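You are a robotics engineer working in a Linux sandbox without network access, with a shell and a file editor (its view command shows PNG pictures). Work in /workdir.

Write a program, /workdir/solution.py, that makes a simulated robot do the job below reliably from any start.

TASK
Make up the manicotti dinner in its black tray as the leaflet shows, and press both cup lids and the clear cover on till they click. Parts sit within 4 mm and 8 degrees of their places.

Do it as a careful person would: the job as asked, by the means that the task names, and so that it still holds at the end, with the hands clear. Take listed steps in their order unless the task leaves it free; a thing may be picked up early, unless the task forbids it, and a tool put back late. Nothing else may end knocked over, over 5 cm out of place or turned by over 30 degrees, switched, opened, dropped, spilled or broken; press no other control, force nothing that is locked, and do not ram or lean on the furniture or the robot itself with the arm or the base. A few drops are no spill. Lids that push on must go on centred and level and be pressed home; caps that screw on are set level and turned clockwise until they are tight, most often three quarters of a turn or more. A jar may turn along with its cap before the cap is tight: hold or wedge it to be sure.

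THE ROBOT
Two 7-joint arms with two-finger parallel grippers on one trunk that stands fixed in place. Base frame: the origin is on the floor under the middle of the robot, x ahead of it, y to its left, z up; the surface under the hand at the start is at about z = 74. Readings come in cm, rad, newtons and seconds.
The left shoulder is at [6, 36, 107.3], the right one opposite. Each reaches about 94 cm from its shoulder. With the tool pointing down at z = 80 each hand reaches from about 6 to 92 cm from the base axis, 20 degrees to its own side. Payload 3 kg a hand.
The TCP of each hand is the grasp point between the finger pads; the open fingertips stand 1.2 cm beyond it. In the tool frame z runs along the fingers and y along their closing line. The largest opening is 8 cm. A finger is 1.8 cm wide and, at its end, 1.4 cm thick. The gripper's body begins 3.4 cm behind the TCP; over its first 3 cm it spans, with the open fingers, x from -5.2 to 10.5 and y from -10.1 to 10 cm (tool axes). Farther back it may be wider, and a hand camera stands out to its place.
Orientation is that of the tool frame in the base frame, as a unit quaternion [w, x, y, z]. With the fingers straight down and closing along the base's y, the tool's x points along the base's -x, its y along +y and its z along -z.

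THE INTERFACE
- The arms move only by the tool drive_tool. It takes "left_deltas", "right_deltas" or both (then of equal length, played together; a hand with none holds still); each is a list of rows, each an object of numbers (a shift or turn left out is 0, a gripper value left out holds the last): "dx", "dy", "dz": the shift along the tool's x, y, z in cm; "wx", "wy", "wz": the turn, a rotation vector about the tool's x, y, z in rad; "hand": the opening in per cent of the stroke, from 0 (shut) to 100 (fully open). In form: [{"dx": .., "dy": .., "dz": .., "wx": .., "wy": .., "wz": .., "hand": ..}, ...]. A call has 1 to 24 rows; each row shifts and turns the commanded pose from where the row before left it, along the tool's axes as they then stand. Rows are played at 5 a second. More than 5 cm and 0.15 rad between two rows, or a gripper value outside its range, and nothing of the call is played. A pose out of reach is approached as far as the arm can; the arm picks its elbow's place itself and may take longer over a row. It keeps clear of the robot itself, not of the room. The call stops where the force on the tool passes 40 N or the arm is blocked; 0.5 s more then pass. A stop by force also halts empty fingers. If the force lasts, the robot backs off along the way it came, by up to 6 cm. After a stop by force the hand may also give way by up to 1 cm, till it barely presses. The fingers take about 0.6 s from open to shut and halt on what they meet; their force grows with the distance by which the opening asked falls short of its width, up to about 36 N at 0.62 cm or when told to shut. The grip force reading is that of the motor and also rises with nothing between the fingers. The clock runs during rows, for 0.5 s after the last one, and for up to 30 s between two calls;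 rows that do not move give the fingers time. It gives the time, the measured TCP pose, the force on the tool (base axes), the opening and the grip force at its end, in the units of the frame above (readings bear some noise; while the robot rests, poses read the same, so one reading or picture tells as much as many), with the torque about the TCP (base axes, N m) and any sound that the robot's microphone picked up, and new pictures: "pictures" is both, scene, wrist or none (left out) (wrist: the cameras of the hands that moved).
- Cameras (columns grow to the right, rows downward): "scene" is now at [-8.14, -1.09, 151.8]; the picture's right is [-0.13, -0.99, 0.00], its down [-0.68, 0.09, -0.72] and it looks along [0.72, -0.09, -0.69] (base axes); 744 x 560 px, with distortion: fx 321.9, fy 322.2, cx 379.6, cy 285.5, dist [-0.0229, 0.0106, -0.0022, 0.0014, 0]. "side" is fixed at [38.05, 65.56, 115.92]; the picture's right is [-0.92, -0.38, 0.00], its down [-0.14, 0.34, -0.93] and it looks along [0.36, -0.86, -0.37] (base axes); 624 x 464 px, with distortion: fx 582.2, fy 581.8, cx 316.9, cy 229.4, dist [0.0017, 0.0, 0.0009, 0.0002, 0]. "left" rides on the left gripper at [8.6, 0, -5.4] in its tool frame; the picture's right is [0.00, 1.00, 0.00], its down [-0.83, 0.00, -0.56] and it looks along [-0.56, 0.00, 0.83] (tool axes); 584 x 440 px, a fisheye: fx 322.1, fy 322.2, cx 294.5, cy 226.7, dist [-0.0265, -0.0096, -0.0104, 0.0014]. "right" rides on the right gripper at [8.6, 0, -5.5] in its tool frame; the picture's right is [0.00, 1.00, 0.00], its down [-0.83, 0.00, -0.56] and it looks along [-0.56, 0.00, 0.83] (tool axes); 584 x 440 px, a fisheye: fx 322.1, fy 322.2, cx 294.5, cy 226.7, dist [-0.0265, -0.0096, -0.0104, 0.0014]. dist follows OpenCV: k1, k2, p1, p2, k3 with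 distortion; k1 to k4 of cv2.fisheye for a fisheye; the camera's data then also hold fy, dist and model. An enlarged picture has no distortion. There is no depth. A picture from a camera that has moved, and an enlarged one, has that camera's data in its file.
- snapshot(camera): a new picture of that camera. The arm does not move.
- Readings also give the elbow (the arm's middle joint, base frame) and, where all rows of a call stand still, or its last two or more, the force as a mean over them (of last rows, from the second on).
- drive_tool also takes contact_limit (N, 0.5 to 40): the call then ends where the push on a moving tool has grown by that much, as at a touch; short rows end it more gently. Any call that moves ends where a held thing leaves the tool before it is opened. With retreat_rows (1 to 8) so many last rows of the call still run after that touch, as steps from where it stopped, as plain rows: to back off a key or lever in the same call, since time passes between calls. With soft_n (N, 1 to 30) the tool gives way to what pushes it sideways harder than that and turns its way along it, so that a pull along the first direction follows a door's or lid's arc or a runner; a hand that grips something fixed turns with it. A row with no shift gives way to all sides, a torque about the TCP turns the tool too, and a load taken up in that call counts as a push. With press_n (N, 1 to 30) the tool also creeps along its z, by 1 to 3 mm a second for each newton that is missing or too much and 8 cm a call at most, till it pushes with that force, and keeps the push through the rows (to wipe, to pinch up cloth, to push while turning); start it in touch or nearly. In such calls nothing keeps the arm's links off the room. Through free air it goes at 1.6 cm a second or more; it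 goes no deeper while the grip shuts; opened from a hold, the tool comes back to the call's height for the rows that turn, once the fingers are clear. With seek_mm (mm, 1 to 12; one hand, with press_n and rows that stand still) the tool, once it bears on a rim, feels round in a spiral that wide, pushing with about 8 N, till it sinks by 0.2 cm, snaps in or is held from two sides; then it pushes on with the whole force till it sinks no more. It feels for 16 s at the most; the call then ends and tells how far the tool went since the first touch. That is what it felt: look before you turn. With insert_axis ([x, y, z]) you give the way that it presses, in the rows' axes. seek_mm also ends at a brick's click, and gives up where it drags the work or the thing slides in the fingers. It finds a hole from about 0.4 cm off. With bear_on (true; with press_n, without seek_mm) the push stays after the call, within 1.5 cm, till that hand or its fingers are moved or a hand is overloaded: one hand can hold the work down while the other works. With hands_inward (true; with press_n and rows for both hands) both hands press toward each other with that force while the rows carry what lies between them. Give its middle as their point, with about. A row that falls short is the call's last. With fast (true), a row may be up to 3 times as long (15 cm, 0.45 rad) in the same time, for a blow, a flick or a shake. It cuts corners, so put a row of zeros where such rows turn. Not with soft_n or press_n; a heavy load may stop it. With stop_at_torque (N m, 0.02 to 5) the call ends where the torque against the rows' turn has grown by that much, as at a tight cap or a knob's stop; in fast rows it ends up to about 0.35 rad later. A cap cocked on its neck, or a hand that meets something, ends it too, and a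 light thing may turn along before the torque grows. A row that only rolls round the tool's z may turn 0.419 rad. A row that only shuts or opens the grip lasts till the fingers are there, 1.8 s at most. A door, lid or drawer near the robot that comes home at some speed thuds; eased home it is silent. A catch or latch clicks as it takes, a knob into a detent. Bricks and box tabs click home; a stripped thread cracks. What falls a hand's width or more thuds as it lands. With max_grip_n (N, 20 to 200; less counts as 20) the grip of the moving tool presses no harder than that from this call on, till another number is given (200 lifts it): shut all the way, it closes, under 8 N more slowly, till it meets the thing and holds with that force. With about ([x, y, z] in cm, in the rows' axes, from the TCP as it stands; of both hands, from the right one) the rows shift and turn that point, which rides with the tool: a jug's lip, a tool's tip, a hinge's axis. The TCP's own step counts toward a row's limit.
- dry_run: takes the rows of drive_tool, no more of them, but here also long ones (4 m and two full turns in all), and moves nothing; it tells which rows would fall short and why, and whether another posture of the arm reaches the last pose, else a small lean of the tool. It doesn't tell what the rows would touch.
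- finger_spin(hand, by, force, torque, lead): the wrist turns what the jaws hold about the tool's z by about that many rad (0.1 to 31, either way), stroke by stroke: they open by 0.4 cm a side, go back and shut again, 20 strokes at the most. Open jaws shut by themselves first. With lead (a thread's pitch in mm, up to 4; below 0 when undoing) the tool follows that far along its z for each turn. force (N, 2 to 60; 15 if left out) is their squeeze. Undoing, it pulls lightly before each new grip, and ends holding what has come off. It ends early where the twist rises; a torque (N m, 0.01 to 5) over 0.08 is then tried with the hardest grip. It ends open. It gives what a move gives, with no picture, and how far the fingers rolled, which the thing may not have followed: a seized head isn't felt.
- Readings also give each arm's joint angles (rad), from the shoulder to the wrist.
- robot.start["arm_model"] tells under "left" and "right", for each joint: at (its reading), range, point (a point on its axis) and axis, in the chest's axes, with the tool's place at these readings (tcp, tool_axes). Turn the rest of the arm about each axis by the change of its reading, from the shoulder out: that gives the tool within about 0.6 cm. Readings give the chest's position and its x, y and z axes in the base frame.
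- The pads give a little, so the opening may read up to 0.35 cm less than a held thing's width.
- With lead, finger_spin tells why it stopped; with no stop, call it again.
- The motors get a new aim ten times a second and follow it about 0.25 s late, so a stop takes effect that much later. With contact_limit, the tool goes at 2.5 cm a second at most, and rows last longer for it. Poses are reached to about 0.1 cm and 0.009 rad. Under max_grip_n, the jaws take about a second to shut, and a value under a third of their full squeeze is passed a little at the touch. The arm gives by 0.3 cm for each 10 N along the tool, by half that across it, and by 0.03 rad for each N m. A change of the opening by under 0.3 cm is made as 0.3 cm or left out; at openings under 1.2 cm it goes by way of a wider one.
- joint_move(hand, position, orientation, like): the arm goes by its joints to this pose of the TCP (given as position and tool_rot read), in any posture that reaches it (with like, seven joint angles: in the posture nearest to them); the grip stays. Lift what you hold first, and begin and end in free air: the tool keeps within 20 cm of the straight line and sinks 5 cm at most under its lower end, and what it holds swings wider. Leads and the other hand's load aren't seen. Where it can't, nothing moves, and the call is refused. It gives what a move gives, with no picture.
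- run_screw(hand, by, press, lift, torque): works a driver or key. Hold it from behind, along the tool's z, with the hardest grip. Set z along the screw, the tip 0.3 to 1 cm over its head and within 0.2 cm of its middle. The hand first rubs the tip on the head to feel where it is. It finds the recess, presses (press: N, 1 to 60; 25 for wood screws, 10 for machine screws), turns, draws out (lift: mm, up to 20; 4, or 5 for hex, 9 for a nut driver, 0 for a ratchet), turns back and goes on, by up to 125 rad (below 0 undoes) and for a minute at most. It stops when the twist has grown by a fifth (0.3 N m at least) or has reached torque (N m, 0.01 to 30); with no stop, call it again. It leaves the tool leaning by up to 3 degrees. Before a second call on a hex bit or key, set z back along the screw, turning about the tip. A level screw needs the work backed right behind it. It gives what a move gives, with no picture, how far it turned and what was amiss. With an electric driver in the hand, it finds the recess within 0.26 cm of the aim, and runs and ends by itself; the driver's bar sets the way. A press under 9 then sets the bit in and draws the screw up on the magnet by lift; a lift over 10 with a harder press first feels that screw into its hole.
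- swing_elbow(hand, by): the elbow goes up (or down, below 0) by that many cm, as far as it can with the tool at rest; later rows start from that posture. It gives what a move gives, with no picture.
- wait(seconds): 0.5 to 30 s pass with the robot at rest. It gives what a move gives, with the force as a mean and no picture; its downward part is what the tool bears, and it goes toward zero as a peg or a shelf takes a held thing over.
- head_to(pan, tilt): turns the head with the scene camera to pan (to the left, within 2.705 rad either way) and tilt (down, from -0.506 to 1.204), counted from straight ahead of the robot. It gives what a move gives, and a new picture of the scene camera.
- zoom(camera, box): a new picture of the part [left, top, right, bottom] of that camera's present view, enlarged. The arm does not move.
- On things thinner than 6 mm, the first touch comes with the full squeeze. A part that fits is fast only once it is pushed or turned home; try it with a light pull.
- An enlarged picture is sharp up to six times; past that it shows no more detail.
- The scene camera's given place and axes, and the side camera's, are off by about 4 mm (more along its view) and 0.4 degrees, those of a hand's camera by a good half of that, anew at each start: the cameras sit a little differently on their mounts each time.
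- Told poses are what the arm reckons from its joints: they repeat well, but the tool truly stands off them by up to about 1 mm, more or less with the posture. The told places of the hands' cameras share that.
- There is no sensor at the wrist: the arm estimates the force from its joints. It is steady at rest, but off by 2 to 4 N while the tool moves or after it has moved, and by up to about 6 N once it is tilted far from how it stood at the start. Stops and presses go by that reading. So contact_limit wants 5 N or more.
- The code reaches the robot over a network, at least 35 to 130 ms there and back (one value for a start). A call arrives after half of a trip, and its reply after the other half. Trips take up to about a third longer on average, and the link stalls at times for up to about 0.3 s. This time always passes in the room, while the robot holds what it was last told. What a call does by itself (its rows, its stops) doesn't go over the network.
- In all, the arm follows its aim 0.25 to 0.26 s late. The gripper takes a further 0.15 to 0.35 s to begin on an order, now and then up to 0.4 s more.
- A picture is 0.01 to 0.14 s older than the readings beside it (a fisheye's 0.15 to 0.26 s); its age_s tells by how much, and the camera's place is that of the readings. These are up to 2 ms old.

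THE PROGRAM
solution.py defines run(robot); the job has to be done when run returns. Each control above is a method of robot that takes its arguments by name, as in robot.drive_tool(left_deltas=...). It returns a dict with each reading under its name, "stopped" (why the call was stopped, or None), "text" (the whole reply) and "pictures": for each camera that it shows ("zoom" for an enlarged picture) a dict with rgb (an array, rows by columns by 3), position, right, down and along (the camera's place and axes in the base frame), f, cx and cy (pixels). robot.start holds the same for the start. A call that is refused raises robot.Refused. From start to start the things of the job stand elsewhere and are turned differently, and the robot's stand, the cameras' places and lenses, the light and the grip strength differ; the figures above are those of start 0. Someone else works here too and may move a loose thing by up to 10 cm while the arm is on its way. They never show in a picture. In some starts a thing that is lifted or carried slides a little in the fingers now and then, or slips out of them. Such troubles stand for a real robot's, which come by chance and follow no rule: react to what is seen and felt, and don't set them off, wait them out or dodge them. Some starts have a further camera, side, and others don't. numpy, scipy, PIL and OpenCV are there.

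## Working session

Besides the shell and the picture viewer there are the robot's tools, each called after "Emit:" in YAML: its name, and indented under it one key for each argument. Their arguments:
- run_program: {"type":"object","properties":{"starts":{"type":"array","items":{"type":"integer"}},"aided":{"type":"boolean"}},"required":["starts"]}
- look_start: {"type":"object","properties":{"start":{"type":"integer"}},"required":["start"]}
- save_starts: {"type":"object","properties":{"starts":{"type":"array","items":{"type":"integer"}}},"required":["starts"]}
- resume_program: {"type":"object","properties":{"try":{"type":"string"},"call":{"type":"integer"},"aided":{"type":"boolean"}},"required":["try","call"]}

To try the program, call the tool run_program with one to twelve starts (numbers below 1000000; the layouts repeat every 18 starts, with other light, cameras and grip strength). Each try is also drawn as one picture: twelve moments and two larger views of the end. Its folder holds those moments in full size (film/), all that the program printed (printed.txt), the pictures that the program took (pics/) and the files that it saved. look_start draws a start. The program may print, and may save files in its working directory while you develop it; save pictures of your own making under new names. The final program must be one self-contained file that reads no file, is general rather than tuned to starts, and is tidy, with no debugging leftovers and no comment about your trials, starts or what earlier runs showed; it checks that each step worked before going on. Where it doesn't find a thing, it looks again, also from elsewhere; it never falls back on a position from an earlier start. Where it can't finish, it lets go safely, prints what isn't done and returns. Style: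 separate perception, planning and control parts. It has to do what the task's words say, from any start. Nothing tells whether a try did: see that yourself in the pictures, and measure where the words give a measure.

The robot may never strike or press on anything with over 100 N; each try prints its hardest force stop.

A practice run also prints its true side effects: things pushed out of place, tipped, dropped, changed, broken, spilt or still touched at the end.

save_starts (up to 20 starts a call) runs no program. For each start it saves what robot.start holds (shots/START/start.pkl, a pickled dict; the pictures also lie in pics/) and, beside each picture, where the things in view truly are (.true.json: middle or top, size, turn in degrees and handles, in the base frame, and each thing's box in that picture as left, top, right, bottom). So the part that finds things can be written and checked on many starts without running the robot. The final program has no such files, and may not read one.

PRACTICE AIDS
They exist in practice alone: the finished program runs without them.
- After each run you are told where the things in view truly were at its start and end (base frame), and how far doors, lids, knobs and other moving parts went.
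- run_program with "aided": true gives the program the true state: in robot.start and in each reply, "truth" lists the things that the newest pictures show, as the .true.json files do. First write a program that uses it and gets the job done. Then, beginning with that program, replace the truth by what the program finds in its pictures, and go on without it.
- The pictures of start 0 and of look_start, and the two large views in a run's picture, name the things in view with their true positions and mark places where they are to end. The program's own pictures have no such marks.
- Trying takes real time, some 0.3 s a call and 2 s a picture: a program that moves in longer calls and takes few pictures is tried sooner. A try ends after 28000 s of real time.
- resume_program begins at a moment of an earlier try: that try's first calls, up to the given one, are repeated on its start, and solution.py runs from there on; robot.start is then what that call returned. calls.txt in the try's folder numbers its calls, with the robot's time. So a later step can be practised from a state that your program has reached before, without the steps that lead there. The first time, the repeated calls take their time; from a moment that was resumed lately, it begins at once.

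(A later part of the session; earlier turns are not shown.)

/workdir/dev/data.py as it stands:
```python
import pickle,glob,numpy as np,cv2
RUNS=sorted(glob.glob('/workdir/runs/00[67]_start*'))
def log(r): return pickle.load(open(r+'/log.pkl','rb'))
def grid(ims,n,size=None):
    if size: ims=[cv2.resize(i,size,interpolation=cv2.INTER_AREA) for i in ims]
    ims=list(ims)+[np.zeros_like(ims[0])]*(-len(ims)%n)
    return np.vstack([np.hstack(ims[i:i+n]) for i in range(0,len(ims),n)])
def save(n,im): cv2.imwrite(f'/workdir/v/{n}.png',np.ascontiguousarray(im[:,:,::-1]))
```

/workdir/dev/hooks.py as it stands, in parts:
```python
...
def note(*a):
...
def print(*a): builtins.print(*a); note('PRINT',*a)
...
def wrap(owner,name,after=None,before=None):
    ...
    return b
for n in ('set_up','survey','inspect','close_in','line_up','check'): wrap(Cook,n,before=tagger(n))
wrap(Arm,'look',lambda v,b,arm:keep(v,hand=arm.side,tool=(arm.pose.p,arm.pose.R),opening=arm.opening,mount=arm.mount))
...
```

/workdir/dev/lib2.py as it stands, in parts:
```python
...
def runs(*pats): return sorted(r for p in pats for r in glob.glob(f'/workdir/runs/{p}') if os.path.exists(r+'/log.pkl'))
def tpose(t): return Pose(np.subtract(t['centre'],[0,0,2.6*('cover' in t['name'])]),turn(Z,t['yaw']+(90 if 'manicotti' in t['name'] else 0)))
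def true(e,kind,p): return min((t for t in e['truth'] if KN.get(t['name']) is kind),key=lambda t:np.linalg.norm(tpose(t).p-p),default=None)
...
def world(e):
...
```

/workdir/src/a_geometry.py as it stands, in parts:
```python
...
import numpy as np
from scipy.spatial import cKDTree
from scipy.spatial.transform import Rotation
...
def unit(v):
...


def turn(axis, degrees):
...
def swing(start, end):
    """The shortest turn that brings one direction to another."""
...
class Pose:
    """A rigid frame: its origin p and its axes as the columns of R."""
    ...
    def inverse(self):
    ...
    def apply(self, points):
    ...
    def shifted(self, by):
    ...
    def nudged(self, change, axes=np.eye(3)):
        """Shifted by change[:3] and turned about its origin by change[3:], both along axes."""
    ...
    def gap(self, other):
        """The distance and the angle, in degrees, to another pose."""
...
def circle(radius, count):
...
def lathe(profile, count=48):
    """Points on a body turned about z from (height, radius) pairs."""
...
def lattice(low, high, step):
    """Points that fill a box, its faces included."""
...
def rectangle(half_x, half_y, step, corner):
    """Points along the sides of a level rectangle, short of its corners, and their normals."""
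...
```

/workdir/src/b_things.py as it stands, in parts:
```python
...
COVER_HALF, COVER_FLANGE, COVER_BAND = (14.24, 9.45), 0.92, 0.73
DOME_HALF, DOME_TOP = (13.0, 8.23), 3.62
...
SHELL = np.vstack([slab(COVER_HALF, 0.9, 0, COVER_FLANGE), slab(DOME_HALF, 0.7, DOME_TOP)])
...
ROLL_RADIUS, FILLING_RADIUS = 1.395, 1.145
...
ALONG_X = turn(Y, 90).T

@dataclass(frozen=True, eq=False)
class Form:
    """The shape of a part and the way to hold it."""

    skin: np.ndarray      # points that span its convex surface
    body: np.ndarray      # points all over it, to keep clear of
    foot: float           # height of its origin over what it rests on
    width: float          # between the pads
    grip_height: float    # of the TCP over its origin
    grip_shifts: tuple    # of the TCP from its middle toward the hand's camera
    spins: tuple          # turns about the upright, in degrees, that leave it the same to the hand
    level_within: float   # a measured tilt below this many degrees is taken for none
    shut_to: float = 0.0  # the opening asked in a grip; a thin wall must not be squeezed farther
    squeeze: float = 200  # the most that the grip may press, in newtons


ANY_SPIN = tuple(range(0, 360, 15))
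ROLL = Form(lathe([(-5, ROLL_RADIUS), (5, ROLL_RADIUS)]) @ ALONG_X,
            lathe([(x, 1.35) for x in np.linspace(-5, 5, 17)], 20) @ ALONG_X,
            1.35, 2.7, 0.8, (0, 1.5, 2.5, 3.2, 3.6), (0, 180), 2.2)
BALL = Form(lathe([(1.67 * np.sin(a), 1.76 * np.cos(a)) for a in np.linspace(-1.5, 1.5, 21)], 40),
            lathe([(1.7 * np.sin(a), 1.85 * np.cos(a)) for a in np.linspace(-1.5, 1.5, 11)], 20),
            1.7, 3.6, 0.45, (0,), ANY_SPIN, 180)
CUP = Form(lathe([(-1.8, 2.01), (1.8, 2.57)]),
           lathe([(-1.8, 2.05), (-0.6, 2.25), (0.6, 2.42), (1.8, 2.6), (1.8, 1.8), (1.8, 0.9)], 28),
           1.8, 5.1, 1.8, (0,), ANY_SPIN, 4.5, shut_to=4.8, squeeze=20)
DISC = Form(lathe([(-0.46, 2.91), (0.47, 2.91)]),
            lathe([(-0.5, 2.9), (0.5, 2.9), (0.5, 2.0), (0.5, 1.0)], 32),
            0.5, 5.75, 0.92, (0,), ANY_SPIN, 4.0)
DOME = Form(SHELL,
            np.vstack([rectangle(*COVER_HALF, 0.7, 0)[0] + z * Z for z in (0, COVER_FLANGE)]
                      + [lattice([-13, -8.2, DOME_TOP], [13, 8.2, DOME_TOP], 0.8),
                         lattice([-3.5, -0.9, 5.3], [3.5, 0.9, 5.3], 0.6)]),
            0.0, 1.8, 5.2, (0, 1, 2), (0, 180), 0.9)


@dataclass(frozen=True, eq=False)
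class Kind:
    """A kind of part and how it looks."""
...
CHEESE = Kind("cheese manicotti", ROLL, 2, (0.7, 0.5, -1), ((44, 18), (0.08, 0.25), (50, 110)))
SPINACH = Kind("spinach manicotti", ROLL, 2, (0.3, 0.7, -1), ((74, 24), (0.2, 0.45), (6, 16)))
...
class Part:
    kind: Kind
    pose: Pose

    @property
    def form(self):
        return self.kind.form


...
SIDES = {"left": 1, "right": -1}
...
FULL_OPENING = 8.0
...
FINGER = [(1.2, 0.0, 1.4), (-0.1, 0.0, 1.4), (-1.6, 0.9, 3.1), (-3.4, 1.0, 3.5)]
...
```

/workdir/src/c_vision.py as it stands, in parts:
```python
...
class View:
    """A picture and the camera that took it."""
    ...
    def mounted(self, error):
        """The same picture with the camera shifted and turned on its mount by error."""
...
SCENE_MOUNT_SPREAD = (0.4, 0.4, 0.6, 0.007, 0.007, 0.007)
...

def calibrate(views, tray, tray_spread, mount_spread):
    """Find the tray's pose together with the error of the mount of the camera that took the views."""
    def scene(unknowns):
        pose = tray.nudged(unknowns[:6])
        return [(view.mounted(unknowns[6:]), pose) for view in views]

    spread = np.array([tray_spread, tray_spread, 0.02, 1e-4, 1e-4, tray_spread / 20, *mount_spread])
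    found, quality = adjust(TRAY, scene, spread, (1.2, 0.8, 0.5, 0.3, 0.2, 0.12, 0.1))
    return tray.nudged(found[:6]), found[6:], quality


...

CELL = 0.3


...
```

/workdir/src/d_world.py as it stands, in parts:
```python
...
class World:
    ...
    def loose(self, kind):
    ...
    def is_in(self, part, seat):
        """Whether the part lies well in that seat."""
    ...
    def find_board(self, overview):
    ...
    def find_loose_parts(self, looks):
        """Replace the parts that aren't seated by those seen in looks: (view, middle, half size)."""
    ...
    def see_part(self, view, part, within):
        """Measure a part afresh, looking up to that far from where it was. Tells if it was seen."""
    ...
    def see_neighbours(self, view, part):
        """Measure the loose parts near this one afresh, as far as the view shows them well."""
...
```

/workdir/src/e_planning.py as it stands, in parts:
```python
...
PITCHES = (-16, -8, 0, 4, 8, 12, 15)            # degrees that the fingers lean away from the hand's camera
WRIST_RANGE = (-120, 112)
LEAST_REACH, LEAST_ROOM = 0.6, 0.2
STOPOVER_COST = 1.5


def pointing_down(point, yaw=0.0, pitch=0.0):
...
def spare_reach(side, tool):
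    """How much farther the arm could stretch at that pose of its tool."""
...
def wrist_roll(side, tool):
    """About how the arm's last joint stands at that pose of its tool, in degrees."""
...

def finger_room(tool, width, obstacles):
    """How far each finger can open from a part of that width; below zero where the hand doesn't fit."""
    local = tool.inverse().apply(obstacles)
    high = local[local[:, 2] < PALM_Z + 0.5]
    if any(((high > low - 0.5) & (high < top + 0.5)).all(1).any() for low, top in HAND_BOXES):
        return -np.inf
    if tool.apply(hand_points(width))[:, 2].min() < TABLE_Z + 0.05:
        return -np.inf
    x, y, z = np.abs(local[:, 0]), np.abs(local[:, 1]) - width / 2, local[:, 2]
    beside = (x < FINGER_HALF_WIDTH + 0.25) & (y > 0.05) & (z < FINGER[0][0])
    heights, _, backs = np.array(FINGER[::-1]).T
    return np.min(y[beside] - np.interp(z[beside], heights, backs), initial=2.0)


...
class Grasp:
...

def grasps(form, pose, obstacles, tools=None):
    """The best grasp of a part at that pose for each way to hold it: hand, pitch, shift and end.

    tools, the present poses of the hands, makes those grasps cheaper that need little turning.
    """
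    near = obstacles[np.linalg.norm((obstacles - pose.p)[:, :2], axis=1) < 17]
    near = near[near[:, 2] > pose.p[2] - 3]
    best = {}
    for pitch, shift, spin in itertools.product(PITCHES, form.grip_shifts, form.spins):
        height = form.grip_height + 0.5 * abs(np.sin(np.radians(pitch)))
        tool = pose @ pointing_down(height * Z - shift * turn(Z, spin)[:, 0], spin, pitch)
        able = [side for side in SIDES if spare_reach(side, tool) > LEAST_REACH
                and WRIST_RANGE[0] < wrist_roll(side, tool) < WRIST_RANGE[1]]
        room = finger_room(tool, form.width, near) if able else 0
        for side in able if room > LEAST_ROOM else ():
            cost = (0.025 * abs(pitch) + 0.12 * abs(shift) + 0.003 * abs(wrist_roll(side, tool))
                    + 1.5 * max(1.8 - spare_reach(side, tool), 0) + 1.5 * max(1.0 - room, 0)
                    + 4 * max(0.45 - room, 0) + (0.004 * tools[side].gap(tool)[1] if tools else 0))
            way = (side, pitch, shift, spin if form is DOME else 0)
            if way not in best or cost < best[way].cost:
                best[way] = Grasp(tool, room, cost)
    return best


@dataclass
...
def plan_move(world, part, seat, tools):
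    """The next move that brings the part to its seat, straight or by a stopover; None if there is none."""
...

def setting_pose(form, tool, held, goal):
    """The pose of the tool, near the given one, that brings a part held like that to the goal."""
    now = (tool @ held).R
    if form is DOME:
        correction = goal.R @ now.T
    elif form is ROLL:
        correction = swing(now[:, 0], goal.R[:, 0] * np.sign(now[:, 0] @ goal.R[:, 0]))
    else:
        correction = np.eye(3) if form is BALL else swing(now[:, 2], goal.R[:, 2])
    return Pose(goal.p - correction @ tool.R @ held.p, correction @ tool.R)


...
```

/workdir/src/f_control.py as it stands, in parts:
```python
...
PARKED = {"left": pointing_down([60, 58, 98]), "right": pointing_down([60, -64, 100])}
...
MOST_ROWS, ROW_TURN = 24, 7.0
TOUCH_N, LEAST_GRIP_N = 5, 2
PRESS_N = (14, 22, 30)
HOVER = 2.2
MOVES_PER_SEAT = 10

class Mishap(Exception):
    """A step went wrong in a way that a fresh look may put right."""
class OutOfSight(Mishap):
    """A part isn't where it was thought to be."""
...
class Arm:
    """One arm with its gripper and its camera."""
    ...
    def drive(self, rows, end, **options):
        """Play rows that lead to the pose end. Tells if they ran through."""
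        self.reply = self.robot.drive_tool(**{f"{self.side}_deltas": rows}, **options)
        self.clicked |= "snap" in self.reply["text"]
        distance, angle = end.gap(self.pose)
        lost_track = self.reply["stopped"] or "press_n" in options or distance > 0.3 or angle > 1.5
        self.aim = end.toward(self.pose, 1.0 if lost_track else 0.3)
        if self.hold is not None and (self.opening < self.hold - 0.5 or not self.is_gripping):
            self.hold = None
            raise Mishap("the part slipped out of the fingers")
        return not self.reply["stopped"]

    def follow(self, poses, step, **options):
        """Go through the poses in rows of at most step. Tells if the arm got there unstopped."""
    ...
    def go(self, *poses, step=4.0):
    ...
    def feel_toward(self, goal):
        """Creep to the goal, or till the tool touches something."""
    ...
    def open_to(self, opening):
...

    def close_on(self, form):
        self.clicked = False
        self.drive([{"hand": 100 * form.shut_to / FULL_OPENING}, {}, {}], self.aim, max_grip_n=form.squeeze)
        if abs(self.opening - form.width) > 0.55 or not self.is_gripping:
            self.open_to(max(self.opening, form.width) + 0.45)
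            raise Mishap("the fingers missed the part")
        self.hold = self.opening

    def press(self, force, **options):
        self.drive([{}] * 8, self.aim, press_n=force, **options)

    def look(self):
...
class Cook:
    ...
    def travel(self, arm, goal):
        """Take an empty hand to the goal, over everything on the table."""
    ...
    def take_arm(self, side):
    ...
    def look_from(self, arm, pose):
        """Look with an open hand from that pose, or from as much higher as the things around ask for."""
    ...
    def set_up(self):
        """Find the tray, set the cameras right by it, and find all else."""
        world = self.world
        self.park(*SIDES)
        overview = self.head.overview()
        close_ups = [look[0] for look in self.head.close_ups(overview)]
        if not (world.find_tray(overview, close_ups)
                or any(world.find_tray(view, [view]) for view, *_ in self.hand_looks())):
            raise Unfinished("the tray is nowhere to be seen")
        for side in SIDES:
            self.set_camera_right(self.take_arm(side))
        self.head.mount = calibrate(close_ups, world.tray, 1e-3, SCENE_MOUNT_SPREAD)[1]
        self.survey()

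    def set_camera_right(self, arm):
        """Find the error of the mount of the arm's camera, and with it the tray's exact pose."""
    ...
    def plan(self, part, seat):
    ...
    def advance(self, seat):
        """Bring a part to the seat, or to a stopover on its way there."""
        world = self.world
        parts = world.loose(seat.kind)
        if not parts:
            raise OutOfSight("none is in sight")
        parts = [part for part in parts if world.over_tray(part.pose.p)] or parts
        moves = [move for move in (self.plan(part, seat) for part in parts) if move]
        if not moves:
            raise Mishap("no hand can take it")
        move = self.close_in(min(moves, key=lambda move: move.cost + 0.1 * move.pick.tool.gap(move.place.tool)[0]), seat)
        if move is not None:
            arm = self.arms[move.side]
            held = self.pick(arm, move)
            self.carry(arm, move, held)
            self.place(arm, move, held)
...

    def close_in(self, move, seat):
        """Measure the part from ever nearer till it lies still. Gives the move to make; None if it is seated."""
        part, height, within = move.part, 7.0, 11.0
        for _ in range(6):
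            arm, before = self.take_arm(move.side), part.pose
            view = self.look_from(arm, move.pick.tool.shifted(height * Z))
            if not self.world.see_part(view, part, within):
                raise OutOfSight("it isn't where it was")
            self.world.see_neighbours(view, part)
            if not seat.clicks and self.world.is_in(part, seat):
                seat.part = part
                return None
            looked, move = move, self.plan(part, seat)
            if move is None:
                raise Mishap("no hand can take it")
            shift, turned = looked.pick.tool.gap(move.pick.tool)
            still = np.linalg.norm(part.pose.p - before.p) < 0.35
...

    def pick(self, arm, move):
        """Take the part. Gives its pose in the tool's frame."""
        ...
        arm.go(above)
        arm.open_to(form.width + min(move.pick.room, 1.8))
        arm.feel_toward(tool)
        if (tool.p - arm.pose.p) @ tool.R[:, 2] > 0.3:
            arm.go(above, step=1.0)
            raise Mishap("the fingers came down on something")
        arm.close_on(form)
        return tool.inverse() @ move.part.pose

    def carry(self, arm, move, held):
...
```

Emit:
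resume_program:
  try: "011_start25"
  call: 292

```text
start 25: the program ran to its end; ended at 491 s after 14 calls; force stops 0; side effects: dinner cup broken; picture: runs/014_start25/film.png
truly, at the start (base frame, cm): frozen cheese manicotti middle [82.1, 24.4, 76.6], turned -95.0 degrees; frozen spinach manicotti middle [80.6, 14.1, 76.6], turned -102.0 degrees; frozen cheese manicotti middle [81.4, 19.3, 76.6], turned -96.0 degrees; frozen spinach manicotti middle [79.9, 9.0, 76.6], turned -100.0 degrees; frozen meatball middle [70.8, 25.1, 76.9], turned -98.0 degrees; frozen meatball middle [70.4, 18.2, 76.9], turned -48.0 degrees; frozen meatball middle [68.9, 11.6, 76.9], turned 2.0 degrees; marinara portion cup middle [62.3, 24.3, 77.0], turned -98.0 degrees; pesto portion cup middle [60.9, 14.8, 77.0], turned -98.0 degrees; portion cup lid middle [61.1, -13.9, 74.5], turned -80.0 degrees; portion cup lid middle [61.8, -25.3, 74.5], turned -88.0 degrees; dome cover middle [80.0, -47.3, 76.6], turned 21.0 degrees; dinner tray middle [77.6, -14.0, 75.3], turned -90.0 degrees; prep board middle [73.3, 17.8, 74.6], turned -98.0 degrees
truly, at the end (base frame, cm): frozen cheese manicotti middle [80.2, -3.7, 75.8], turned -90.0 degrees; frozen spinach manicotti middle [80.1, -8.4, 75.8], turned -90.0 degrees; frozen cheese manicotti middle [80.2, -13.0, 75.8], turned -90.0 degrees; frozen spinach manicotti middle [80.2, -17.5, 75.8], turned -90.0 degrees; frozen meatball middle [72.3, -4.5, 76.1], turned -128.0 degrees; frozen meatball middle [72.2, -10.6, 76.1], turned -33.0 degrees; frozen meatball middle [72.2, -16.7, 76.1], turned 17.0 degrees; marinara portion cup middle [62.3, 24.3, 77.0], turned -98.0 degrees; pesto portion cup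 middle [60.9, 14.8, 77.0], turned -98.0 degrees; portion cup lid middle [61.1, -13.9, 74.5], turned -80.0 degrees; portion cup lid middle [61.8, -25.3, 74.5], turned -88.0 degrees; dome cover middle [80.0, -47.3, 76.6], turned 21.0 degrees; prep board middle [73.3, 17.8, 74.6], turned -98.0 degrees; dinner tray middle [77.6, -14.0, 75.3], turned -90.0 degrees
0.00:4.65/16.7 6.20:6.16/0.1
after 5.10:5.08/0.0 5.05:5.18/0.1
BAD 4.90:4.90/0.0 True None
pitch 5.00:5.00/0.1 4.95:4.93/1.6
```

```bash
cd /workdir && cat > solution.py <<'E'
def run(robot):
    def hand(w,n=3,**k):
        r=robot.drive_tool(right_deltas=[{'hand':100*w/8}]+[{}]*n,**k)
        s='%.2f:%.2f/%.1f'%(w,r['right_grip_width'],r['right_grasp_force'])
        if 'crack' in r['text'] or r['stopped']: print('BAD',s,'crack' in r['text'],r['stopped']); raise StopIteration
        return s
    try:
        for w in (4.95,4.9,4.85,4.8,4.75,4.85,4.8):
            hand(6.2,max_grip_n=20); a=hand(w+0.32); print(a,end=' '); print(hand(w),hand(w,20))
        hand(6.2); print('width',hand(5.1),hand(6.2))
        print(hand(0,20))
        for i in range(5): print(hand(0,23))
        hand(6.2); print('width',hand(5.1),hand(6.2),hand(5.0))
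    except StopIteration: pass
E
```

```text
(no output)
```

Emit:
resume_program:
  try: "011_start25"
  call: 292

```text
start 25: the program ran to its end; ended at 477 s after 7 calls; force stops 0; side effects: dinner cup is still touched; picture: runs/015_start25/film.png
truly, at the start (base frame, cm): frozen cheese manicotti middle [82.1, 24.4, 76.6], turned -95.0 degrees; frozen spinach manicotti middle [80.6, 14.1, 76.6], turned -102.0 degrees; frozen cheese manicotti middle [81.4, 19.3, 76.6], turned -96.0 degrees; frozen spinach manicotti middle [79.9, 9.0, 76.6], turned -100.0 degrees; frozen meatball middle [70.8, 25.1, 76.9], turned -98.0 degrees; frozen meatball middle [70.4, 18.2, 76.9], turned -48.0 degrees; frozen meatball middle [68.9, 11.6, 76.9], turned 2.0 degrees; marinara portion cup middle [62.3, 24.3, 77.0], turned -98.0 degrees; pesto portion cup middle [60.9, 14.8, 77.0], turned -98.0 degrees; portion cup lid middle [61.1, -13.9, 74.5], turned -80.0 degrees; portion cup lid middle [61.8, -25.3, 74.5], turned -88.0 degrees; dome cover middle [80.0, -47.3, 76.6], turned 21.0 degrees; dinner tray middle [77.6, -14.0, 75.3], turned -90.0 degrees; prep board middle [73.3, 17.8, 74.6], turned -98.0 degrees
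truly, at the end (base frame, cm): frozen cheese manicotti middle [80.2, -3.7, 75.8], turned -90.0 degrees; frozen spinach manicotti middle [80.1, -8.4, 75.8], turned -90.0 degrees; frozen cheese manicotti middle [80.2, -13.0, 75.8], turned -90.0 degrees; frozen spinach manicotti middle [80.2, -17.5, 75.8], turned -90.0 degrees; frozen meatball middle [72.3, -4.5, 76.1], turned -128.0 degrees; frozen meatball middle [72.2, -10.6, 76.1], turned -33.0 degrees; frozen meatball middle [72.2, -16.7, 76.1], turned 17.0 degrees; marinara portion cup middle [62.3, 24.3, 77.0], turned -98.0 degrees; pesto portion cup middle [60.9, 14.8, 77.0], turned -98.0 degrees; portion cup lid middle [61.1, -13.9, 74.5], turned -80.0 degrees; portion cup lid middle [61.8, -25.3, 74.5], turned -88.0 degrees; dome cover middle [80.0, -47.3, 76.6], turned 21.0 degrees; prep board middle [73.3, 17.8, 74.6], turned -98.0 degrees; dinner tray middle [77.6, -14.0, 75.3], turned -90.0 degrees
5.27:5.42/0.1 4.95:5.04/4.0 4.95:5.04/4.3
5.22:5.21/0.1 BAD 4.90:4.97/5.3 False stopped in row 4 (right hand): the held thing left the tool; the commanded pose is now the measured one
```

```bash
cd /workdir && python - <<'E'
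def sub(f,a,b,n=1):
    s=open(f).read(); assert s.count(a)==n,(f,a,s.count(a)); open(f,'w').write(s.replace(a,b))
D='src/d_world.py'; C='src/c_vision.py'; F='src/f_control.py'; B='src/b_things.py'; P='src/e_planning.py'
sub(B,'''    shut_to: float = 0.0  # the opening asked in a grip; a thin wall must not be squeezed farther
''','''    shut_to: tuple = (0,)  # openings asked in turn till the grip bears; a thin wall is barely squeezed
''')
sub(B,"shut_to=4.8, squeeze=20)","\n           shut_to=(5.06, 5.03, 5.0, 4.97, 4.93, 4.88, 4.8), squeeze=20)")
sub(F,'''    @property
    def is_gripping(self):
        return self.reply[f"{self.side}_grasp_force"] > LEAST_GRIP_N
''','''    @property
    def grip_force(self):
        return self.reply[f"{self.side}_grasp_force"]
''')
sub(F,"or not self.is_gripping):","or self.grip_force < LOST_GRIP_N):")
s=open(F).read()
a=s.index("    def close_on("); b=s.index("    def press(")
s=s[:a]+'''    def close_on(self, form):
        self.clicked = False
        for opening in form.shut_to:
            self.drive([{"hand": 100 * opening / FULL_OPENING}] + [{}] * 4, self.aim, max_grip_n=form.squeeze)
            if self.grip_force > LEAST_GRIP_N and abs(self.opening - form.width) < 0.55:
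                self.hold = self.opening
                return
            self.open_to(max(self.opening, form.width) + 0.45)
        raise Mishap("the fingers missed the part")

'''+s[b:]
open(F,'w').write(s)
sub(F,"TOUCH_N, LEAST_GRIP_N = 5, 2\n","TOUCH_N, LEAST_GRIP_N, LOST_GRIP_N = 5, 3.0, 0.6\n")
# head calibration
sub(C,'''def calibrate(views, tray, tray_spread, mount_spread):
    """Find the tray's pose together with the error of the mount of the camera that took the views."""
    def scene(unknowns):
        pose = tray.nudged(unknowns[:6])
        return [(view.mounted(unknowns[6:]), pose) for view in views]
''','''def calibrate(views, tray, tray_spread, mount_spread, mount=np.zeros(6)):
    """Find the tray's pose together with the error of the mount of the camera that took the views."""
    def scene(unknowns):
        pose = tray.nudged(unknowns[:6])
        return [(view.mounted(mount + unknowns[6:]), pose) for view in views]
''')
sub(C,"return tray.nudged(found[:6]), found[6:], quality","return tray.nudged(found[:6]), mount + found[6:], quality")
sub(C,'''CELL = 0.3
''','''def calibrate_head(views, seen, tray):
    """The error of the mount of the scene camera, whose views put the tray at the pose seen."""
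    view = views[len(views) // 2]
    aside = swing(view.told_axes @ unit(tray.p - view.eye), view.told_axes @ unit(seen.p - view.eye))
    guess = np.append(np.zeros(3), Rotation.from_matrix(aside).as_rotvec())
    return calibrate(views, tray, 1e-3, SCENE_MOUNT_SPREAD, guess)[1]


CELL = 0.3
''')
sub(F,'''        for side in SIDES:
            self.set_camera_right(self.take_arm(side))
        self.head.mount = calibrate(close_ups, world.tray, 1e-3, SCENE_MOUNT_SPREAD)[1]
''','''        seen = world.tray
        for side in SIDES:
            self.set_camera_right(self.take_arm(side))
        self.head.mount = calibrate_head(close_ups, seen, world.tray)
''')
E
cat > /tmp/cal4.py <<'E'
exec(open('/workdir/dev/lib2.py').read())
_c=calibrate; Q=[]
def calibrate(*a): r=_c(*a); Q.append(r[2]); return r
for r in runs('011*','009_start2[0-4]'):
    L=log(r); H=[e for e in L if e['tag']=='set_up' and e['hand']]
    seen=Pose(*H[0]['tray']); S=[e for e in L if e['tag']=='survey']; tray=Pose(*S[0]['tray'])
    cu=[View(e['pic']) for e in L[1:4]]
    m=calibrate_head(cu,seen,tray)
    W=world(S[0]); W.find_board(View(S[0]['pic']).mounted(m))
    W.find_loose_parts([(View(e['pic']).mounted(m),*e['region']) for e in S[1:4]])
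    truth=[t for e in S[:4] for t in e['truth']]
    d=np.array([p.pose.p-tpose(true({'truth':truth},p.kind,p.pose.p)).p for p in W.parts])
    print(r[-11:],seen.p-tray.p,m[:3],np.degrees(m[3:]),'q%.2f'%Q[-1],len(d),'max err',np.abs(d).max(0))
print([e['pic']['along'] for e in L[:4]])
E
OPENBLAS_NUM_THREADS=1 timeout 550 python /tmp/cal4.py; grep -B8 -A3 "came down" runs/011_start30/out.txt | cut -c1-200
```

```text
009_start20 [-0.27 -0.86 -0.  ] [-0.02  0.31  0.69] [ 0.11  0.43 -0.14] q0.97 12 max err [0.32 0.09 0.05]
009_start21 [0.38 0.09 0.  ] [-0.   -0.05 -0.78] [-0.14 -0.07  0.09] q0.98 12 max err [0.17 0.09 0.05]
009_start22 [-0.49  0.12 -0.  ] [-0.16 -0.24  0.1 ] [-0.18 -0.1  -0.43] q0.97 12 max err [0.35 0.14 0.05]
009_start23 [ 0.71 -0.26 -0.  ] [-0.16 -0.06 -0.77] [ 0.24  0.01 -0.29] q0.97 12 max err [0.26 0.12 0.05]
009_start24 [ 0.2  -0.88 -0.  ] [-0.21  0.13 -0.05] [ 0.2   0.31 -0.02] q0.97 12 max err [0.19 0.07 0.05]
011_start16 [-0.42 -0.16  0.  ] [-0.07  0.34  0.88] [-0.04  0.07  0.14] q0.97 12 max err [0.16 0.14 0.05]
011_start18 [0.17 0.81 0.  ] [ 0.03 -0.05  0.39] [ 0.2  -0.4   0.31] q0.97 12 max err [0.22 0.05 0.05]
011_start19 [-1.01  1.28 -0.  ] [-0.17 -0.04  0.99] [-0.4  -0.63 -0.27] q0.97 12 max err [0.23 0.12 0.05]
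011_start25 [-0.71  0.46  0.  ] [-0.16 -0.07  0.32] [-0.38 -0.24 -0.56] q0.97 12 max err [0.27 0.07 0.05]
011_start26 [ 0.63 -0.18  0.01] [-0.18  0.29 -0.28] [ 0.14 -0.06  0.4 ] q0.98 12 max err [0.23 0.13 0.05]
011_start27 [ 0.36  0.11 -0.  ] [-0.13  0.27 -0.08] [ 0.09 -0.13 -0.48] q0.97 12 max err [0.43 0.12 0.05]
011_start28 [-0.45  1.13  0.  ] [-0.03 -0.05  0.25] [-0.35 -0.54  0.04] q0.97 12 max err [0.11 0.04 0.05]
011_start29 [0.33 0.71 0.  ] [ 0.06 -0.   -0.5 ] [-0.13 -0.34  0.14] q0.97 12 max err [0.13 0.07 0.05]
011_start30 [ 0.16 -0.36 -0.  ] [ 0.12  0.14 -0.24] [-0.03  0.23 -0.09] q0.97 12 max err [0.09 0.08 0.05]
011_start31 [-0.42 -0.39 -0.  ] [ 0.02 -0.19  0.02] [-0.15  0.23  0.03] q0.97 12 max err [0.16 0.11 0.05]
011_start32 [ 0.77 -0.21 -0.  ] [-0.39  0.23 -0.79] [ 0.06 -0.13 -0.36] q0.97 12 max err [0.3  0.09 0.05]
011_start33 [ 0.24  0.68 -0.01] [0.03 0.25 0.36] [ 0.13 -0.34  0.06] q0.97 12 max err [0.18 0.08 0.05]
[array([ 0.72, -0.1 , -0.68]), array([ 0.72, -0.1 , -0.68]), array([ 0.72, -0.1 , -0.68]), array([ 0.72, -0.1 , -0.68])]
[193 309s]   tray True [ 0.13 -0.13 -0.01] 0.10
[193 309s]   see check 41 cheese manicotti 3.0 True [80.33 -3.76 75.75] 0 moved [0.06 0.12 0.02] ERR [ 0.03 -0.06 -0.05] yaw 0.1 tilt 0.0/0 
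[193 309s]   checked True off [0.06 0.12 0.02] click False
[196 313s]   see close_in 42 meatball 11.0 True [75.81 13.43 76.91] 0 moved [ 0.01 -0.01  0.01] ERR [ 0.01 -0.07  0.01] yaw 0.0 tilt 0.0/0 
[199 315s]   see close_in 43 meatball 3.0 True [75.8  13.4  76.92] 0 moved [-0.   -0.02  0.01] ERR [ 0.   -0.1   0.02] yaw 0.0 tilt 0.0/0 
[199 315s] MOVE meatball left -> round pocket 1 cost 2.0 | [75.8  13.4  77.37] yaw -15 pitch 0 room 1.88 reach 6.7 | [72.27 -4.69 76.54] yaw -30 pitch -0 room 0.86 reach 2.2
[202 320s]    drive_tool {'contact_limit': 5} [75.83, 13.41, 78.63] [-0.8, 0.6, 1.7] stopped in row 9 (left hand): the force on the tool changed by as much as was asked; the c []
[202 320s]   felt [0.03 0.01 1.26] 0.24 [-0.8, 0.6, 1.7]
[203 322s] PRINT meatball for the round pocket 3: the fingers came down on something; looking again
[210 329s]   loose clear cover [ 73.44 -47.74  74.  ] ERR [-0.06 -0.04  0.  ] yaw -0.2 tilt 0.0/0 
[210 329s]   loose cup lid [61.88 -9.6  74.5 ] ERR [-0.02  0.    0.  ] yaw 0.0 tilt 0.0/0 
[210 329s]   loose cup lid [ 61.11 -18.23  74.5 ] ERR [-0.09 -0.03  0.  ] yaw 0.0 tilt 0.0/0 
```

```bash
cd /workdir && grep -A12 "came down" runs/011_start30/out.txt | grep meatball | cut -c1-160; for r in runs/009* runs/011*; do grep -H -B1 "slipped out" $r/out.txt | grep drive_tool | sed -E 's/runs.//; s/.out.txt//; s/drive_tool \{\}//' | cut -c1-90; done; cat > /tmp/a3.py <<'E'
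exec(open('/workdir/dev/lib2.py').read())
L=log('/workdir/runs/011_start33'); S=[e for e in L if e['tag']=='survey'][-4:]
save('a1',grid([S[1]['pic']['rgb'],S[2]['pic']['rgb']],2))
print(S[0]['board'],[t for t in S[2]['truth'] if 'spinach' in t['name']])
E
OPENBLAS_NUM_THREADS=1 timeout 300 python /tmp/a3.py
```

```text
[203 322s] PRINT meatball for the round pocket 3: the fingers came down on something; looking again
[210 329s]   loose meatball [75.38 20.23 76.9 ] ERR [-0.02 -0.07  0.  ] yaw 0.0 tilt 0.0/0 
[210 329s]   loose meatball [75.79 13.44 76.9 ] ERR [-0.01 -0.06  0.  ] yaw 0.0 tilt 0.0/0 
[210 329s]   loose meatball [73.78 26.87 76.9 ] ERR [-0.02 -0.03  0.  ] yaw 0.0 tilt 0.0/0 
[213 338s]   see close_in 48 meatball 11.0 True [75.8  13.42 76.9 ] 0 moved [ 0.01 -0.02  0.  ] ERR [-0.   -0.08  0.  ] yaw 0.0 tilt 0.0/0 
[216 341s]   see close_in 49 meatball 3.0 True [75.8  13.41 76.9 ] 0 moved [-0.   -0.01  0.  ] ERR [-0.   -0.09  0.  ] yaw 0.0 tilt 0.0/0 
[216 341s] MOVE meatball left -> round pocket 1 cost 2.1 | [75.8  13.41 77.35] yaw 0 pitch 0 room 1.62 reach 6.7 | [72.27 -4.69 76.54] yaw -30 pitch -0 room 0.8
009_start16-[112 170s]     [80.18, -6.01, 79.75] [1.1, 1.5, -1.1] stopped in row 5 (right 
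009_start17-[87 134s]     [78.16, 19.49, 82.6] [1.5, -0.1, 2.9] stopped in row 10 (left ha
009_start17-[513 777s]     [77.84, -43.26, 86.09] [0.7, 0.0, 1.1] stopped in row 7 (right 
009_start22-[130 213s]     [76.92, 9.5, 80.45] [-1.1, -1.0, -0.7] stopped in row 9 (left h
009_start22-[194 316s]     [76.58, 5.07, 80.54] [-0.8, 0.7, 1.4] stopped in row 15 (left h
011_start16-[306 447s]     [65.63, 21.06, 80.21] [0.9, -1.4, -0.2] stopped in row 6 (left 
011_start27-[159 253s]     [80.24, -8.3, 78.75] [-0.6, -0.2, 1.3] stopped in row 8 (right 
011_start27-[199 315s]     [80.32, 19.19, 80.59] [1.0, 1.4, -0.5] stopped in row 5 (left h
011_start33-[138 213s]     [78.93, 3.63, 81.84] [0.2, 3.0, 1.7] stopped in row 14 (left ha
(array([79.69, 19.56, 74.  ]), array([[ 0.97, -0.22,  0.  ],
       [ 0.22,  0.97,  0.  ],
       [-0.  , -0.  ,  1.  ]])) [{'name': 'frozen spinach manicotti', 'centre': [81.4, 6.4, 75.4], 'size': [2.7, 10.0, 2.7], 'yaw': -84.0, 'tilt': 0, 'foot_top_z': [74.0, 76.8]}, {'name': 'frozen spinach manicotti', 'centre': [80.2, -17.5, 75.8], 'size': [2.7, 10.0, 2.7], 'yaw': -90.0, 'tilt': 2, 'foot_top_z': [74.4, 77.2]}]
```

View /workdir/v/a1.png

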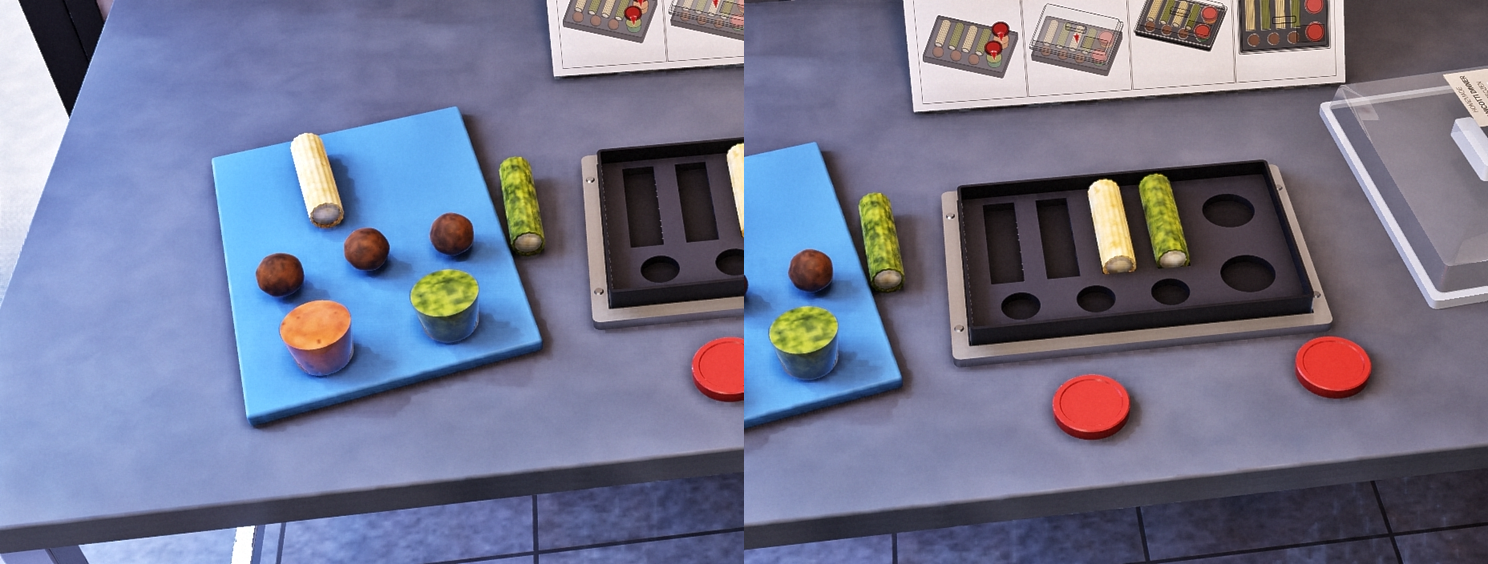

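```bash
cd /workdir && python - <<'E'
def sub(f,a,b,n=1):
    s=open(f).read(); assert s.count(a)==n,(f,a,s.count(a)); open(f,'w').write(s.replace(a,b))
A='src/a_geometry.py';D='src/d_world.py'; C='src/c_vision.py'; F='src/f_control.py'; B='src/b_things.py'; P='src/e_planning.py'
s=open(B).read()
a=s.index("@dataclass(frozen=True, eq=False)\nclass Form"); b=s.index("@dataclass(frozen=True, eq=False)\nclass Kind")
s=s[:a]+'''@dataclass(frozen=True, eq=False)
class Form:
    """The shape of a part and the way to hold it."""

    skin: np.ndarray        # points that span its convex surface
    body: np.ndarray        # points all over it, to keep clear of
    foot: float             # height of its origin over what it rests on
    width: float            # between the pads
    level_within: float     # a measured tilt below this many degrees is taken for none
    heights: tuple          # of the TCP over its origin in a grip, the safest first
    shifts: tuple = (0,)    # of the TCP from its middle toward the hand's camera
    spins: tuple = tuple(range(0, 360, 15))     # turns about the upright that leave it the same to the hand
    shut_to: tuple = (0,)   # openings asked in turn till the grip bears; a thin wall is barely squeezed
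    squeeze: float = 200    # the most that the grip may press, in newtons


ROLL = Form(skin=lathe([(-5, ROLL_RADIUS), (5, ROLL_RADIUS)]) @ ALONG_X,
            body=lathe([(x, 1.35) for x in np.linspace(-5, 5, 17)], 20) @ ALONG_X,
            foot=1.35, width=2.7, level_within=2.2,
            heights=(0.8, 1.3, 1.7), shifts=(0, 1.5, 2.5, 3.2, 3.6), spins=(0, 180))
BALL = Form(skin=lathe([(1.67 * np.sin(a), 1.76 * np.cos(a)) for a in np.linspace(-1.5, 1.5, 21)], 40),
            body=lathe([(1.7 * np.sin(a), 1.85 * np.cos(a)) for a in np.linspace(-1.5, 1.5, 11)], 20),
            foot=1.7, width=3.6, level_within=180, heights=(0.45, 1.05, 1.5))
CUP = Form(skin=lathe([(-1.8, 2.01), (1.8, 2.57)]),
           body=lathe([(-1.8, 2.05), (-0.6, 2.25), (0.6, 2.42), (1.8, 2.6), (1.8, 1.8), (1.8, 0.9)], 28),
           foot=1.8, width=5.1, level_within=4.5, heights=(1.8,),
           shut_to=(5.06, 5.03, 5.0, 4.97, 4.93, 4.88, 4.8), squeeze=20)
DISC = Form(skin=lathe([(-0.46, 2.91), (0.47, 2.91)]),
            body=lathe([(-0.5, 2.9), (0.5, 2.9), (0.5, 2.0), (0.5, 1.0)], 32),
            foot=0.5, width=5.75, level_within=4.0, heights=(0.92,))
DOME = Form(skin=SHELL,
            body=np.vstack([rectangle(*COVER_HALF, 0.7, 0)[0] + z * Z for z in (0, COVER_FLANGE)]
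                           + [lattice([-13, -8.2, DOME_TOP], [13, 8.2, DOME_TOP], 0.8),
                              lattice([-3.5, -0.9, 5.3], [3.5, 0.9, 5.3], 0.6)]),
            foot=0.0, width=1.8, level_within=0.9, heights=(5.2,), shifts=(0, 1, 2), spins=(0, 180))


'''+s[b:]
open(B,'w').write(s)
sub(A,"from scipy.spatial import cKDTree","from scipy.spatial import ConvexHull, cKDTree")
sub(P,'''def finger_room(''','''def able_hands(tool):
    return [side for side in SIDES
            if spare_reach(side, tool) > LEAST_REACH and WRIST_RANGE[0] < wrist_roll(side, tool) < WRIST_RANGE[1]]


def posture_cost(side, tool, pitch):
    return 0.025 * abs(pitch) + 0.003 * abs(wrist_roll(side, tool)) + 1.5 * max(1.8 - spare_reach(side, tool), 0)


def finger_room(''')
s=open(P).read()
a=s.index("def grasps("); b=s.index("@dataclass\nclass Move")
s=s[:a]+'''def grasps(form, pose, obstacles, tools=None):
    """The best grasp of a part at that pose for each way to hold it: hand, pitch, shift, height and end.

    tools, the present poses of the hands, makes those grasps cheaper that need little turning.
    """
    near = obstacles[np.linalg.norm((obstacles - pose.p)[:, :2], axis=1) < 17]
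    near = near[near[:, 2] > pose.p[2] - 3]
    best = {}
    for pitch, shift, height, spin in itertools.product(PITCHES, form.shifts, form.heights, form.spins):
        point = (height + 0.5 * abs(np.sin(np.radians(pitch)))) * Z - shift * turn(Z, spin)[:, 0]
        tool = pose @ pointing_down(point, spin, pitch)
        able = able_hands(tool)
        room = finger_room(tool, form.width, near) if able else 0
        for side in able if room > LEAST_ROOM else ():
            cost = (posture_cost(side, tool, pitch) + 0.12 * shift + 4 * (height - form.heights[0])
                    + 1.5 * max(1.0 - room, 0) + 4 * max(0.45 - room, 0)
                    + (0.004 * tools[side].gap(tool)[1] if tools else 0))
            way = (side, pitch, shift, height, spin if form is DOME else 0)
            if way not in best or cost < best[way].cost:
                best[way] = Grasp(tool, room, cost)
    return best


'''+s[b:]
a=s.index("def setting_pose(")
s=s[:a]+'''def poses_over(part, height):
    """The hands that reach a point that high over the part and their poses there, the easiest first."""
    options = []
    for pitch, spin in itertools.product(PITCHES, part.form.spins):
        tool = pointing_down(part.pose.p + height * Z, part.pose.yaw + spin, pitch)
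        options += [(posture_cost(side, tool, pitch), side, tool) for side in able_hands(tool)]
    return [option[1:] for option in sorted(options, key=lambda option: option[0])]


@dataclass
class Drag:
    """Shut fingers, at the pose tool, bear on a part's top and draw it along by a level vector."""

    side: str
    tool: Pose
    by: np.ndarray


def plan_drag(world, part):
    """The drag that gets a hemmed-in part to where it is easiest to take; None if there is none."""
    form, obstacles = part.form, world.obstacles(without=part)
    near = obstacles[np.linalg.norm(obstacles - part.pose.p, axis=1) < 12]
    faces = ConvexHull(form.skin).equations

    def overlap(by):
        inside = part.pose.shifted(by).inverse().apply(near) @ faces[:, :3].T + faces[:, 3]
        return np.max(-inside.max(1), initial=0.0)

    top = form.foot + FINGER[0][0]
    options = []
    for direction, length in itertools.product(circle(1, 8) @ turn(Z, part.pose.yaw).T, (2, 4)):
        by = length * direction
        if form not in (CUP, DOME) and max(overlap(share * by) for share in (0.3, 0.6, 1)) < overlap(0 * by) + 0.15:
            costs = [grasp.cost for grasp in grasps(form, part.pose.shifted(by), obstacles).values()]
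            rolls = form is BALL or form is ROLL and abs(direction @ part.pose.R[:, 0]) < 0.9
            options.append((min(costs, default=np.inf) + 0.2 * length, ROLLING_STROKE * direction if rolls else by))
    for cost, by in sorted(options, key=lambda option: option[0]):
        for side, tool in poses_over(part, top) if cost < np.inf else ():
            ends = (tool, tool.shifted(by))
            if all(side in able_hands(end) and finger_room(end.shifted(0.2 * Z), 0, obstacles) > 0 for end in ends):
                return Drag(side, tool, by)
    return None


'''+s[a:]
open(P,'w').write(s)
sub(P,"STOPOVER_COST = 1.5\n","STOPOVER_COST = 1.5\nROLLING_STROKE = 2.6                            # after this a round part has rolled out from under the fingers\n")
sub(F,'''        if not moves:
            raise Mishap("no hand can take it")
''','''        if not moves:
            return self.free(parts[0], seat)
''')
sub(F,'''    def close_in(self, move, seat):
        """Measure the part from ever nearer till it lies still. Gives the move to make; None if it is seated."""
        part, height, within = move.part, 7.0, 11.0
        for _ in range(6):
            arm, before = self.take_arm(move.side), part.pose
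            view = self.look_from(arm, move.pick.tool.shifted(height * Z))
            if not self.world.see_part(view, part, within):
                raise OutOfSight("it isn't where it was")
            self.world.see_neighbours(view, part)
            if not seat.clicks and self.world.is_in(part, seat):
                seat.part = part
                return None
            looked, move = move, self.plan(part, seat)
            if move is None:
                raise Mishap("no hand can take it")
''','''    def look_at(self, side, pose, part, seat, within):
        """Measure a part and its neighbours from that pose. Tells if it is still to be brought to the seat."""
        view = self.look_from(self.take_arm(side), pose)
        if not self.world.see_part(view, part, within):
            raise OutOfSight("it isn't where it was")
        self.world.see_neighbours(view, part)
        if not seat.clicks and self.world.is_in(part, seat):
            seat.part = part
        return seat.part is None

    def free(self, part, seat):
        """Look closely at a part that no hand can take and, if that is truly so, draw it into the open."""
        lookouts = poses_over(part, part.form.heights[0] + 5)
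        if not lookouts:
            raise Mishap("it is out of reach")
        if not self.look_at(*lookouts[0], part, seat, 11.0) or self.plan(part, seat):
            return
        drag = plan_drag(self.world, part)
        if drag is None:
            raise Mishap("no hand can take it")
        arm = self.take_arm(drag.side)
        self.travel(arm, drag.tool.shifted(2 * Z))
        arm.open_to(0)
        arm.feel_toward(drag.tool.shifted(-0.6 * Z))
        arm.follow([arm.aim.shifted(drag.by)], 0.4, press_n=DRAG_N)
        arm.go(arm.aim.shifted(3 * Z), step=1.0)
        part.pose = part.pose.shifted(drag.by)

    def close_in(self, move, seat):
        """Measure the part from ever nearer till it lies still. Gives the move to make now, if there is one."""
        part, height, within = move.part, 7.0, 11.0
        for _ in range(6):
            before = part.pose
            if not self.look_at(move.side, move.pick.tool.shifted(height * Z), part, seat, within):
                return None
            looked, move = move, self.plan(part, seat)
            if move is None:
                return None
''')
sub(F,'''        arm.feel_toward(tool)
        if (tool.p - arm.pose.p) @ tool.R[:, 2] > 0.3:
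            arm.go(above, step=1.0)
            raise Mishap("the fingers came down on something")
        arm.close_on(form)
        return tool.inverse() @ move.part.pose
''','''        for _ in range(2):
            arm.feel_toward(tool)
            if (tool.p - arm.pose.p) @ tool.R[:, 2] < 0.3:
                arm.close_on(form)
                return tool.inverse() @ move.part.pose
        arm.go(above, step=1.0)
        raise Mishap("the fingers came down on something")
''')
sub(F,"TOUCH_N, LEAST_GRIP_N, LOST_GRIP_N = 5, 3.0, 0.6\n","TOUCH_N, DRAG_N = 5, 5\nLEAST_GRIP_N, LOST_GRIP_N = 3.0, 0.6\n")
sub(F,"MOVES_PER_SEAT = 10","MOVES_PER_SEAT = 14")
sub('dev/hooks.py',"for n in ('set_up',","wrap(None,'plan_drag',lambda r,b,w,p:note('DRAG',p.kind.name,p.pose.p,r and (r.side,r.tool.p,r.by)))\nfor n in ('free','set_up',")
E
cat > dev/drops.py <<'E'
# ---- practice: let parts fall on purpose ----
DROP=dict(armed=False,rng=None,done={})
def _arm_drop(c,arm,move,held):
    if DROP['rng'] is None: DROP['rng']=np.random.default_rng(int(arm.robot.start['pictures']['scene']['rgb'].sum())+SEED)
    k=id(move.seat) if False else move.part.kind.name
    if DROP['done'].get(k,0)<move.part.kind.count and DROP['rng'].random()<ODDS.get(k,0):
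        DROP['done'][k]=DROP['done'].get(k,0)+1; DROP['armed']=True
wrap(Cook,'carry',before=_arm_drop)
_drive=Arm.drive
def _dropping(arm,rows,end,**o):
    if DROP['armed']:
        DROP['armed']=False
        k=int(DROP['rng'].integers(min(2,len(rows)-1),min(len(rows),22)))
        rows=[dict(r) for r in rows[:k+3]]; rows[k]['hand']=100*min(arm.opening+0.7,8)/8; rows+=[{}]*(len(rows)<24)
        note('DROP at row',k)
    return _drive(arm,rows,end,**o)
Arm.drive=_dropping
SEED=0
ODDS={'cheese manicotti':0.5,'spinach manicotti':0.5,'meatball':0.4,'marinara cup':0.0,'pesto cup':0.0,'cup lid':0.4,'clear cover':0.5}
E
dev/build.sh dev/hooks.py; grep -h cpu runs/011*/out.txt | tr '\n' ' '
cat > /tmp/a4.py <<'E'
exec(open('/workdir/dev/lib2.py').read())
L=log('/workdir/runs/011_start33'); e=[e for e in L if e['tag']=='survey'][-1]; W=world(e)
p=W.loose(SPINACH)[0]; seat=W.seats[2]; t=time.time(); m=plan_move(W,p,seat,PARKED); print(time.time()-t,m.side,m.seat.name,m.cost,m.pick.tool.p-p.pose.p,m.pick.room)
t=time.time(); d=plan_drag(W,p); print(time.time()-t,d and (d.side,d.by))
c=W.loose(CHEESE)[0]; p.pose=c.pose@Pose([0.5,-2.7,0]); print(plan_move(W,p,seat,PARKED)); t=time.time(); d=plan_drag(W,p); print(time.time()-t,d and (d.side,d.by))
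E
OPENBLAS_NUM_THREADS=1 timeout 300 python /tmp/a4.py
```

```text
1682 solution.py
[436 628s] cpu 35 [349 546s] cpu 25 [136 233s] cpu 75 [418 666s] cpu 31 [375 584s] cpu 26 [413 640s] cpu 36 [372 571s] cpu 26 [370 564s] cpu 25 [440 684s] cpu 32 [403 609s] cpu 27 [346 557s] cpu 25 [181 280s] cpu 67 0.1732027530670166 right slot 2 9.418108283717894 [-3.59 -0.31  1.43] 0.30088283700956664
0.22044110298156738 ('left', array([ 0.23, -2.59,  0.  ]))
None
0.28181982040405273 ('left', array([-1.31, -2.25,  0.  ]))
```

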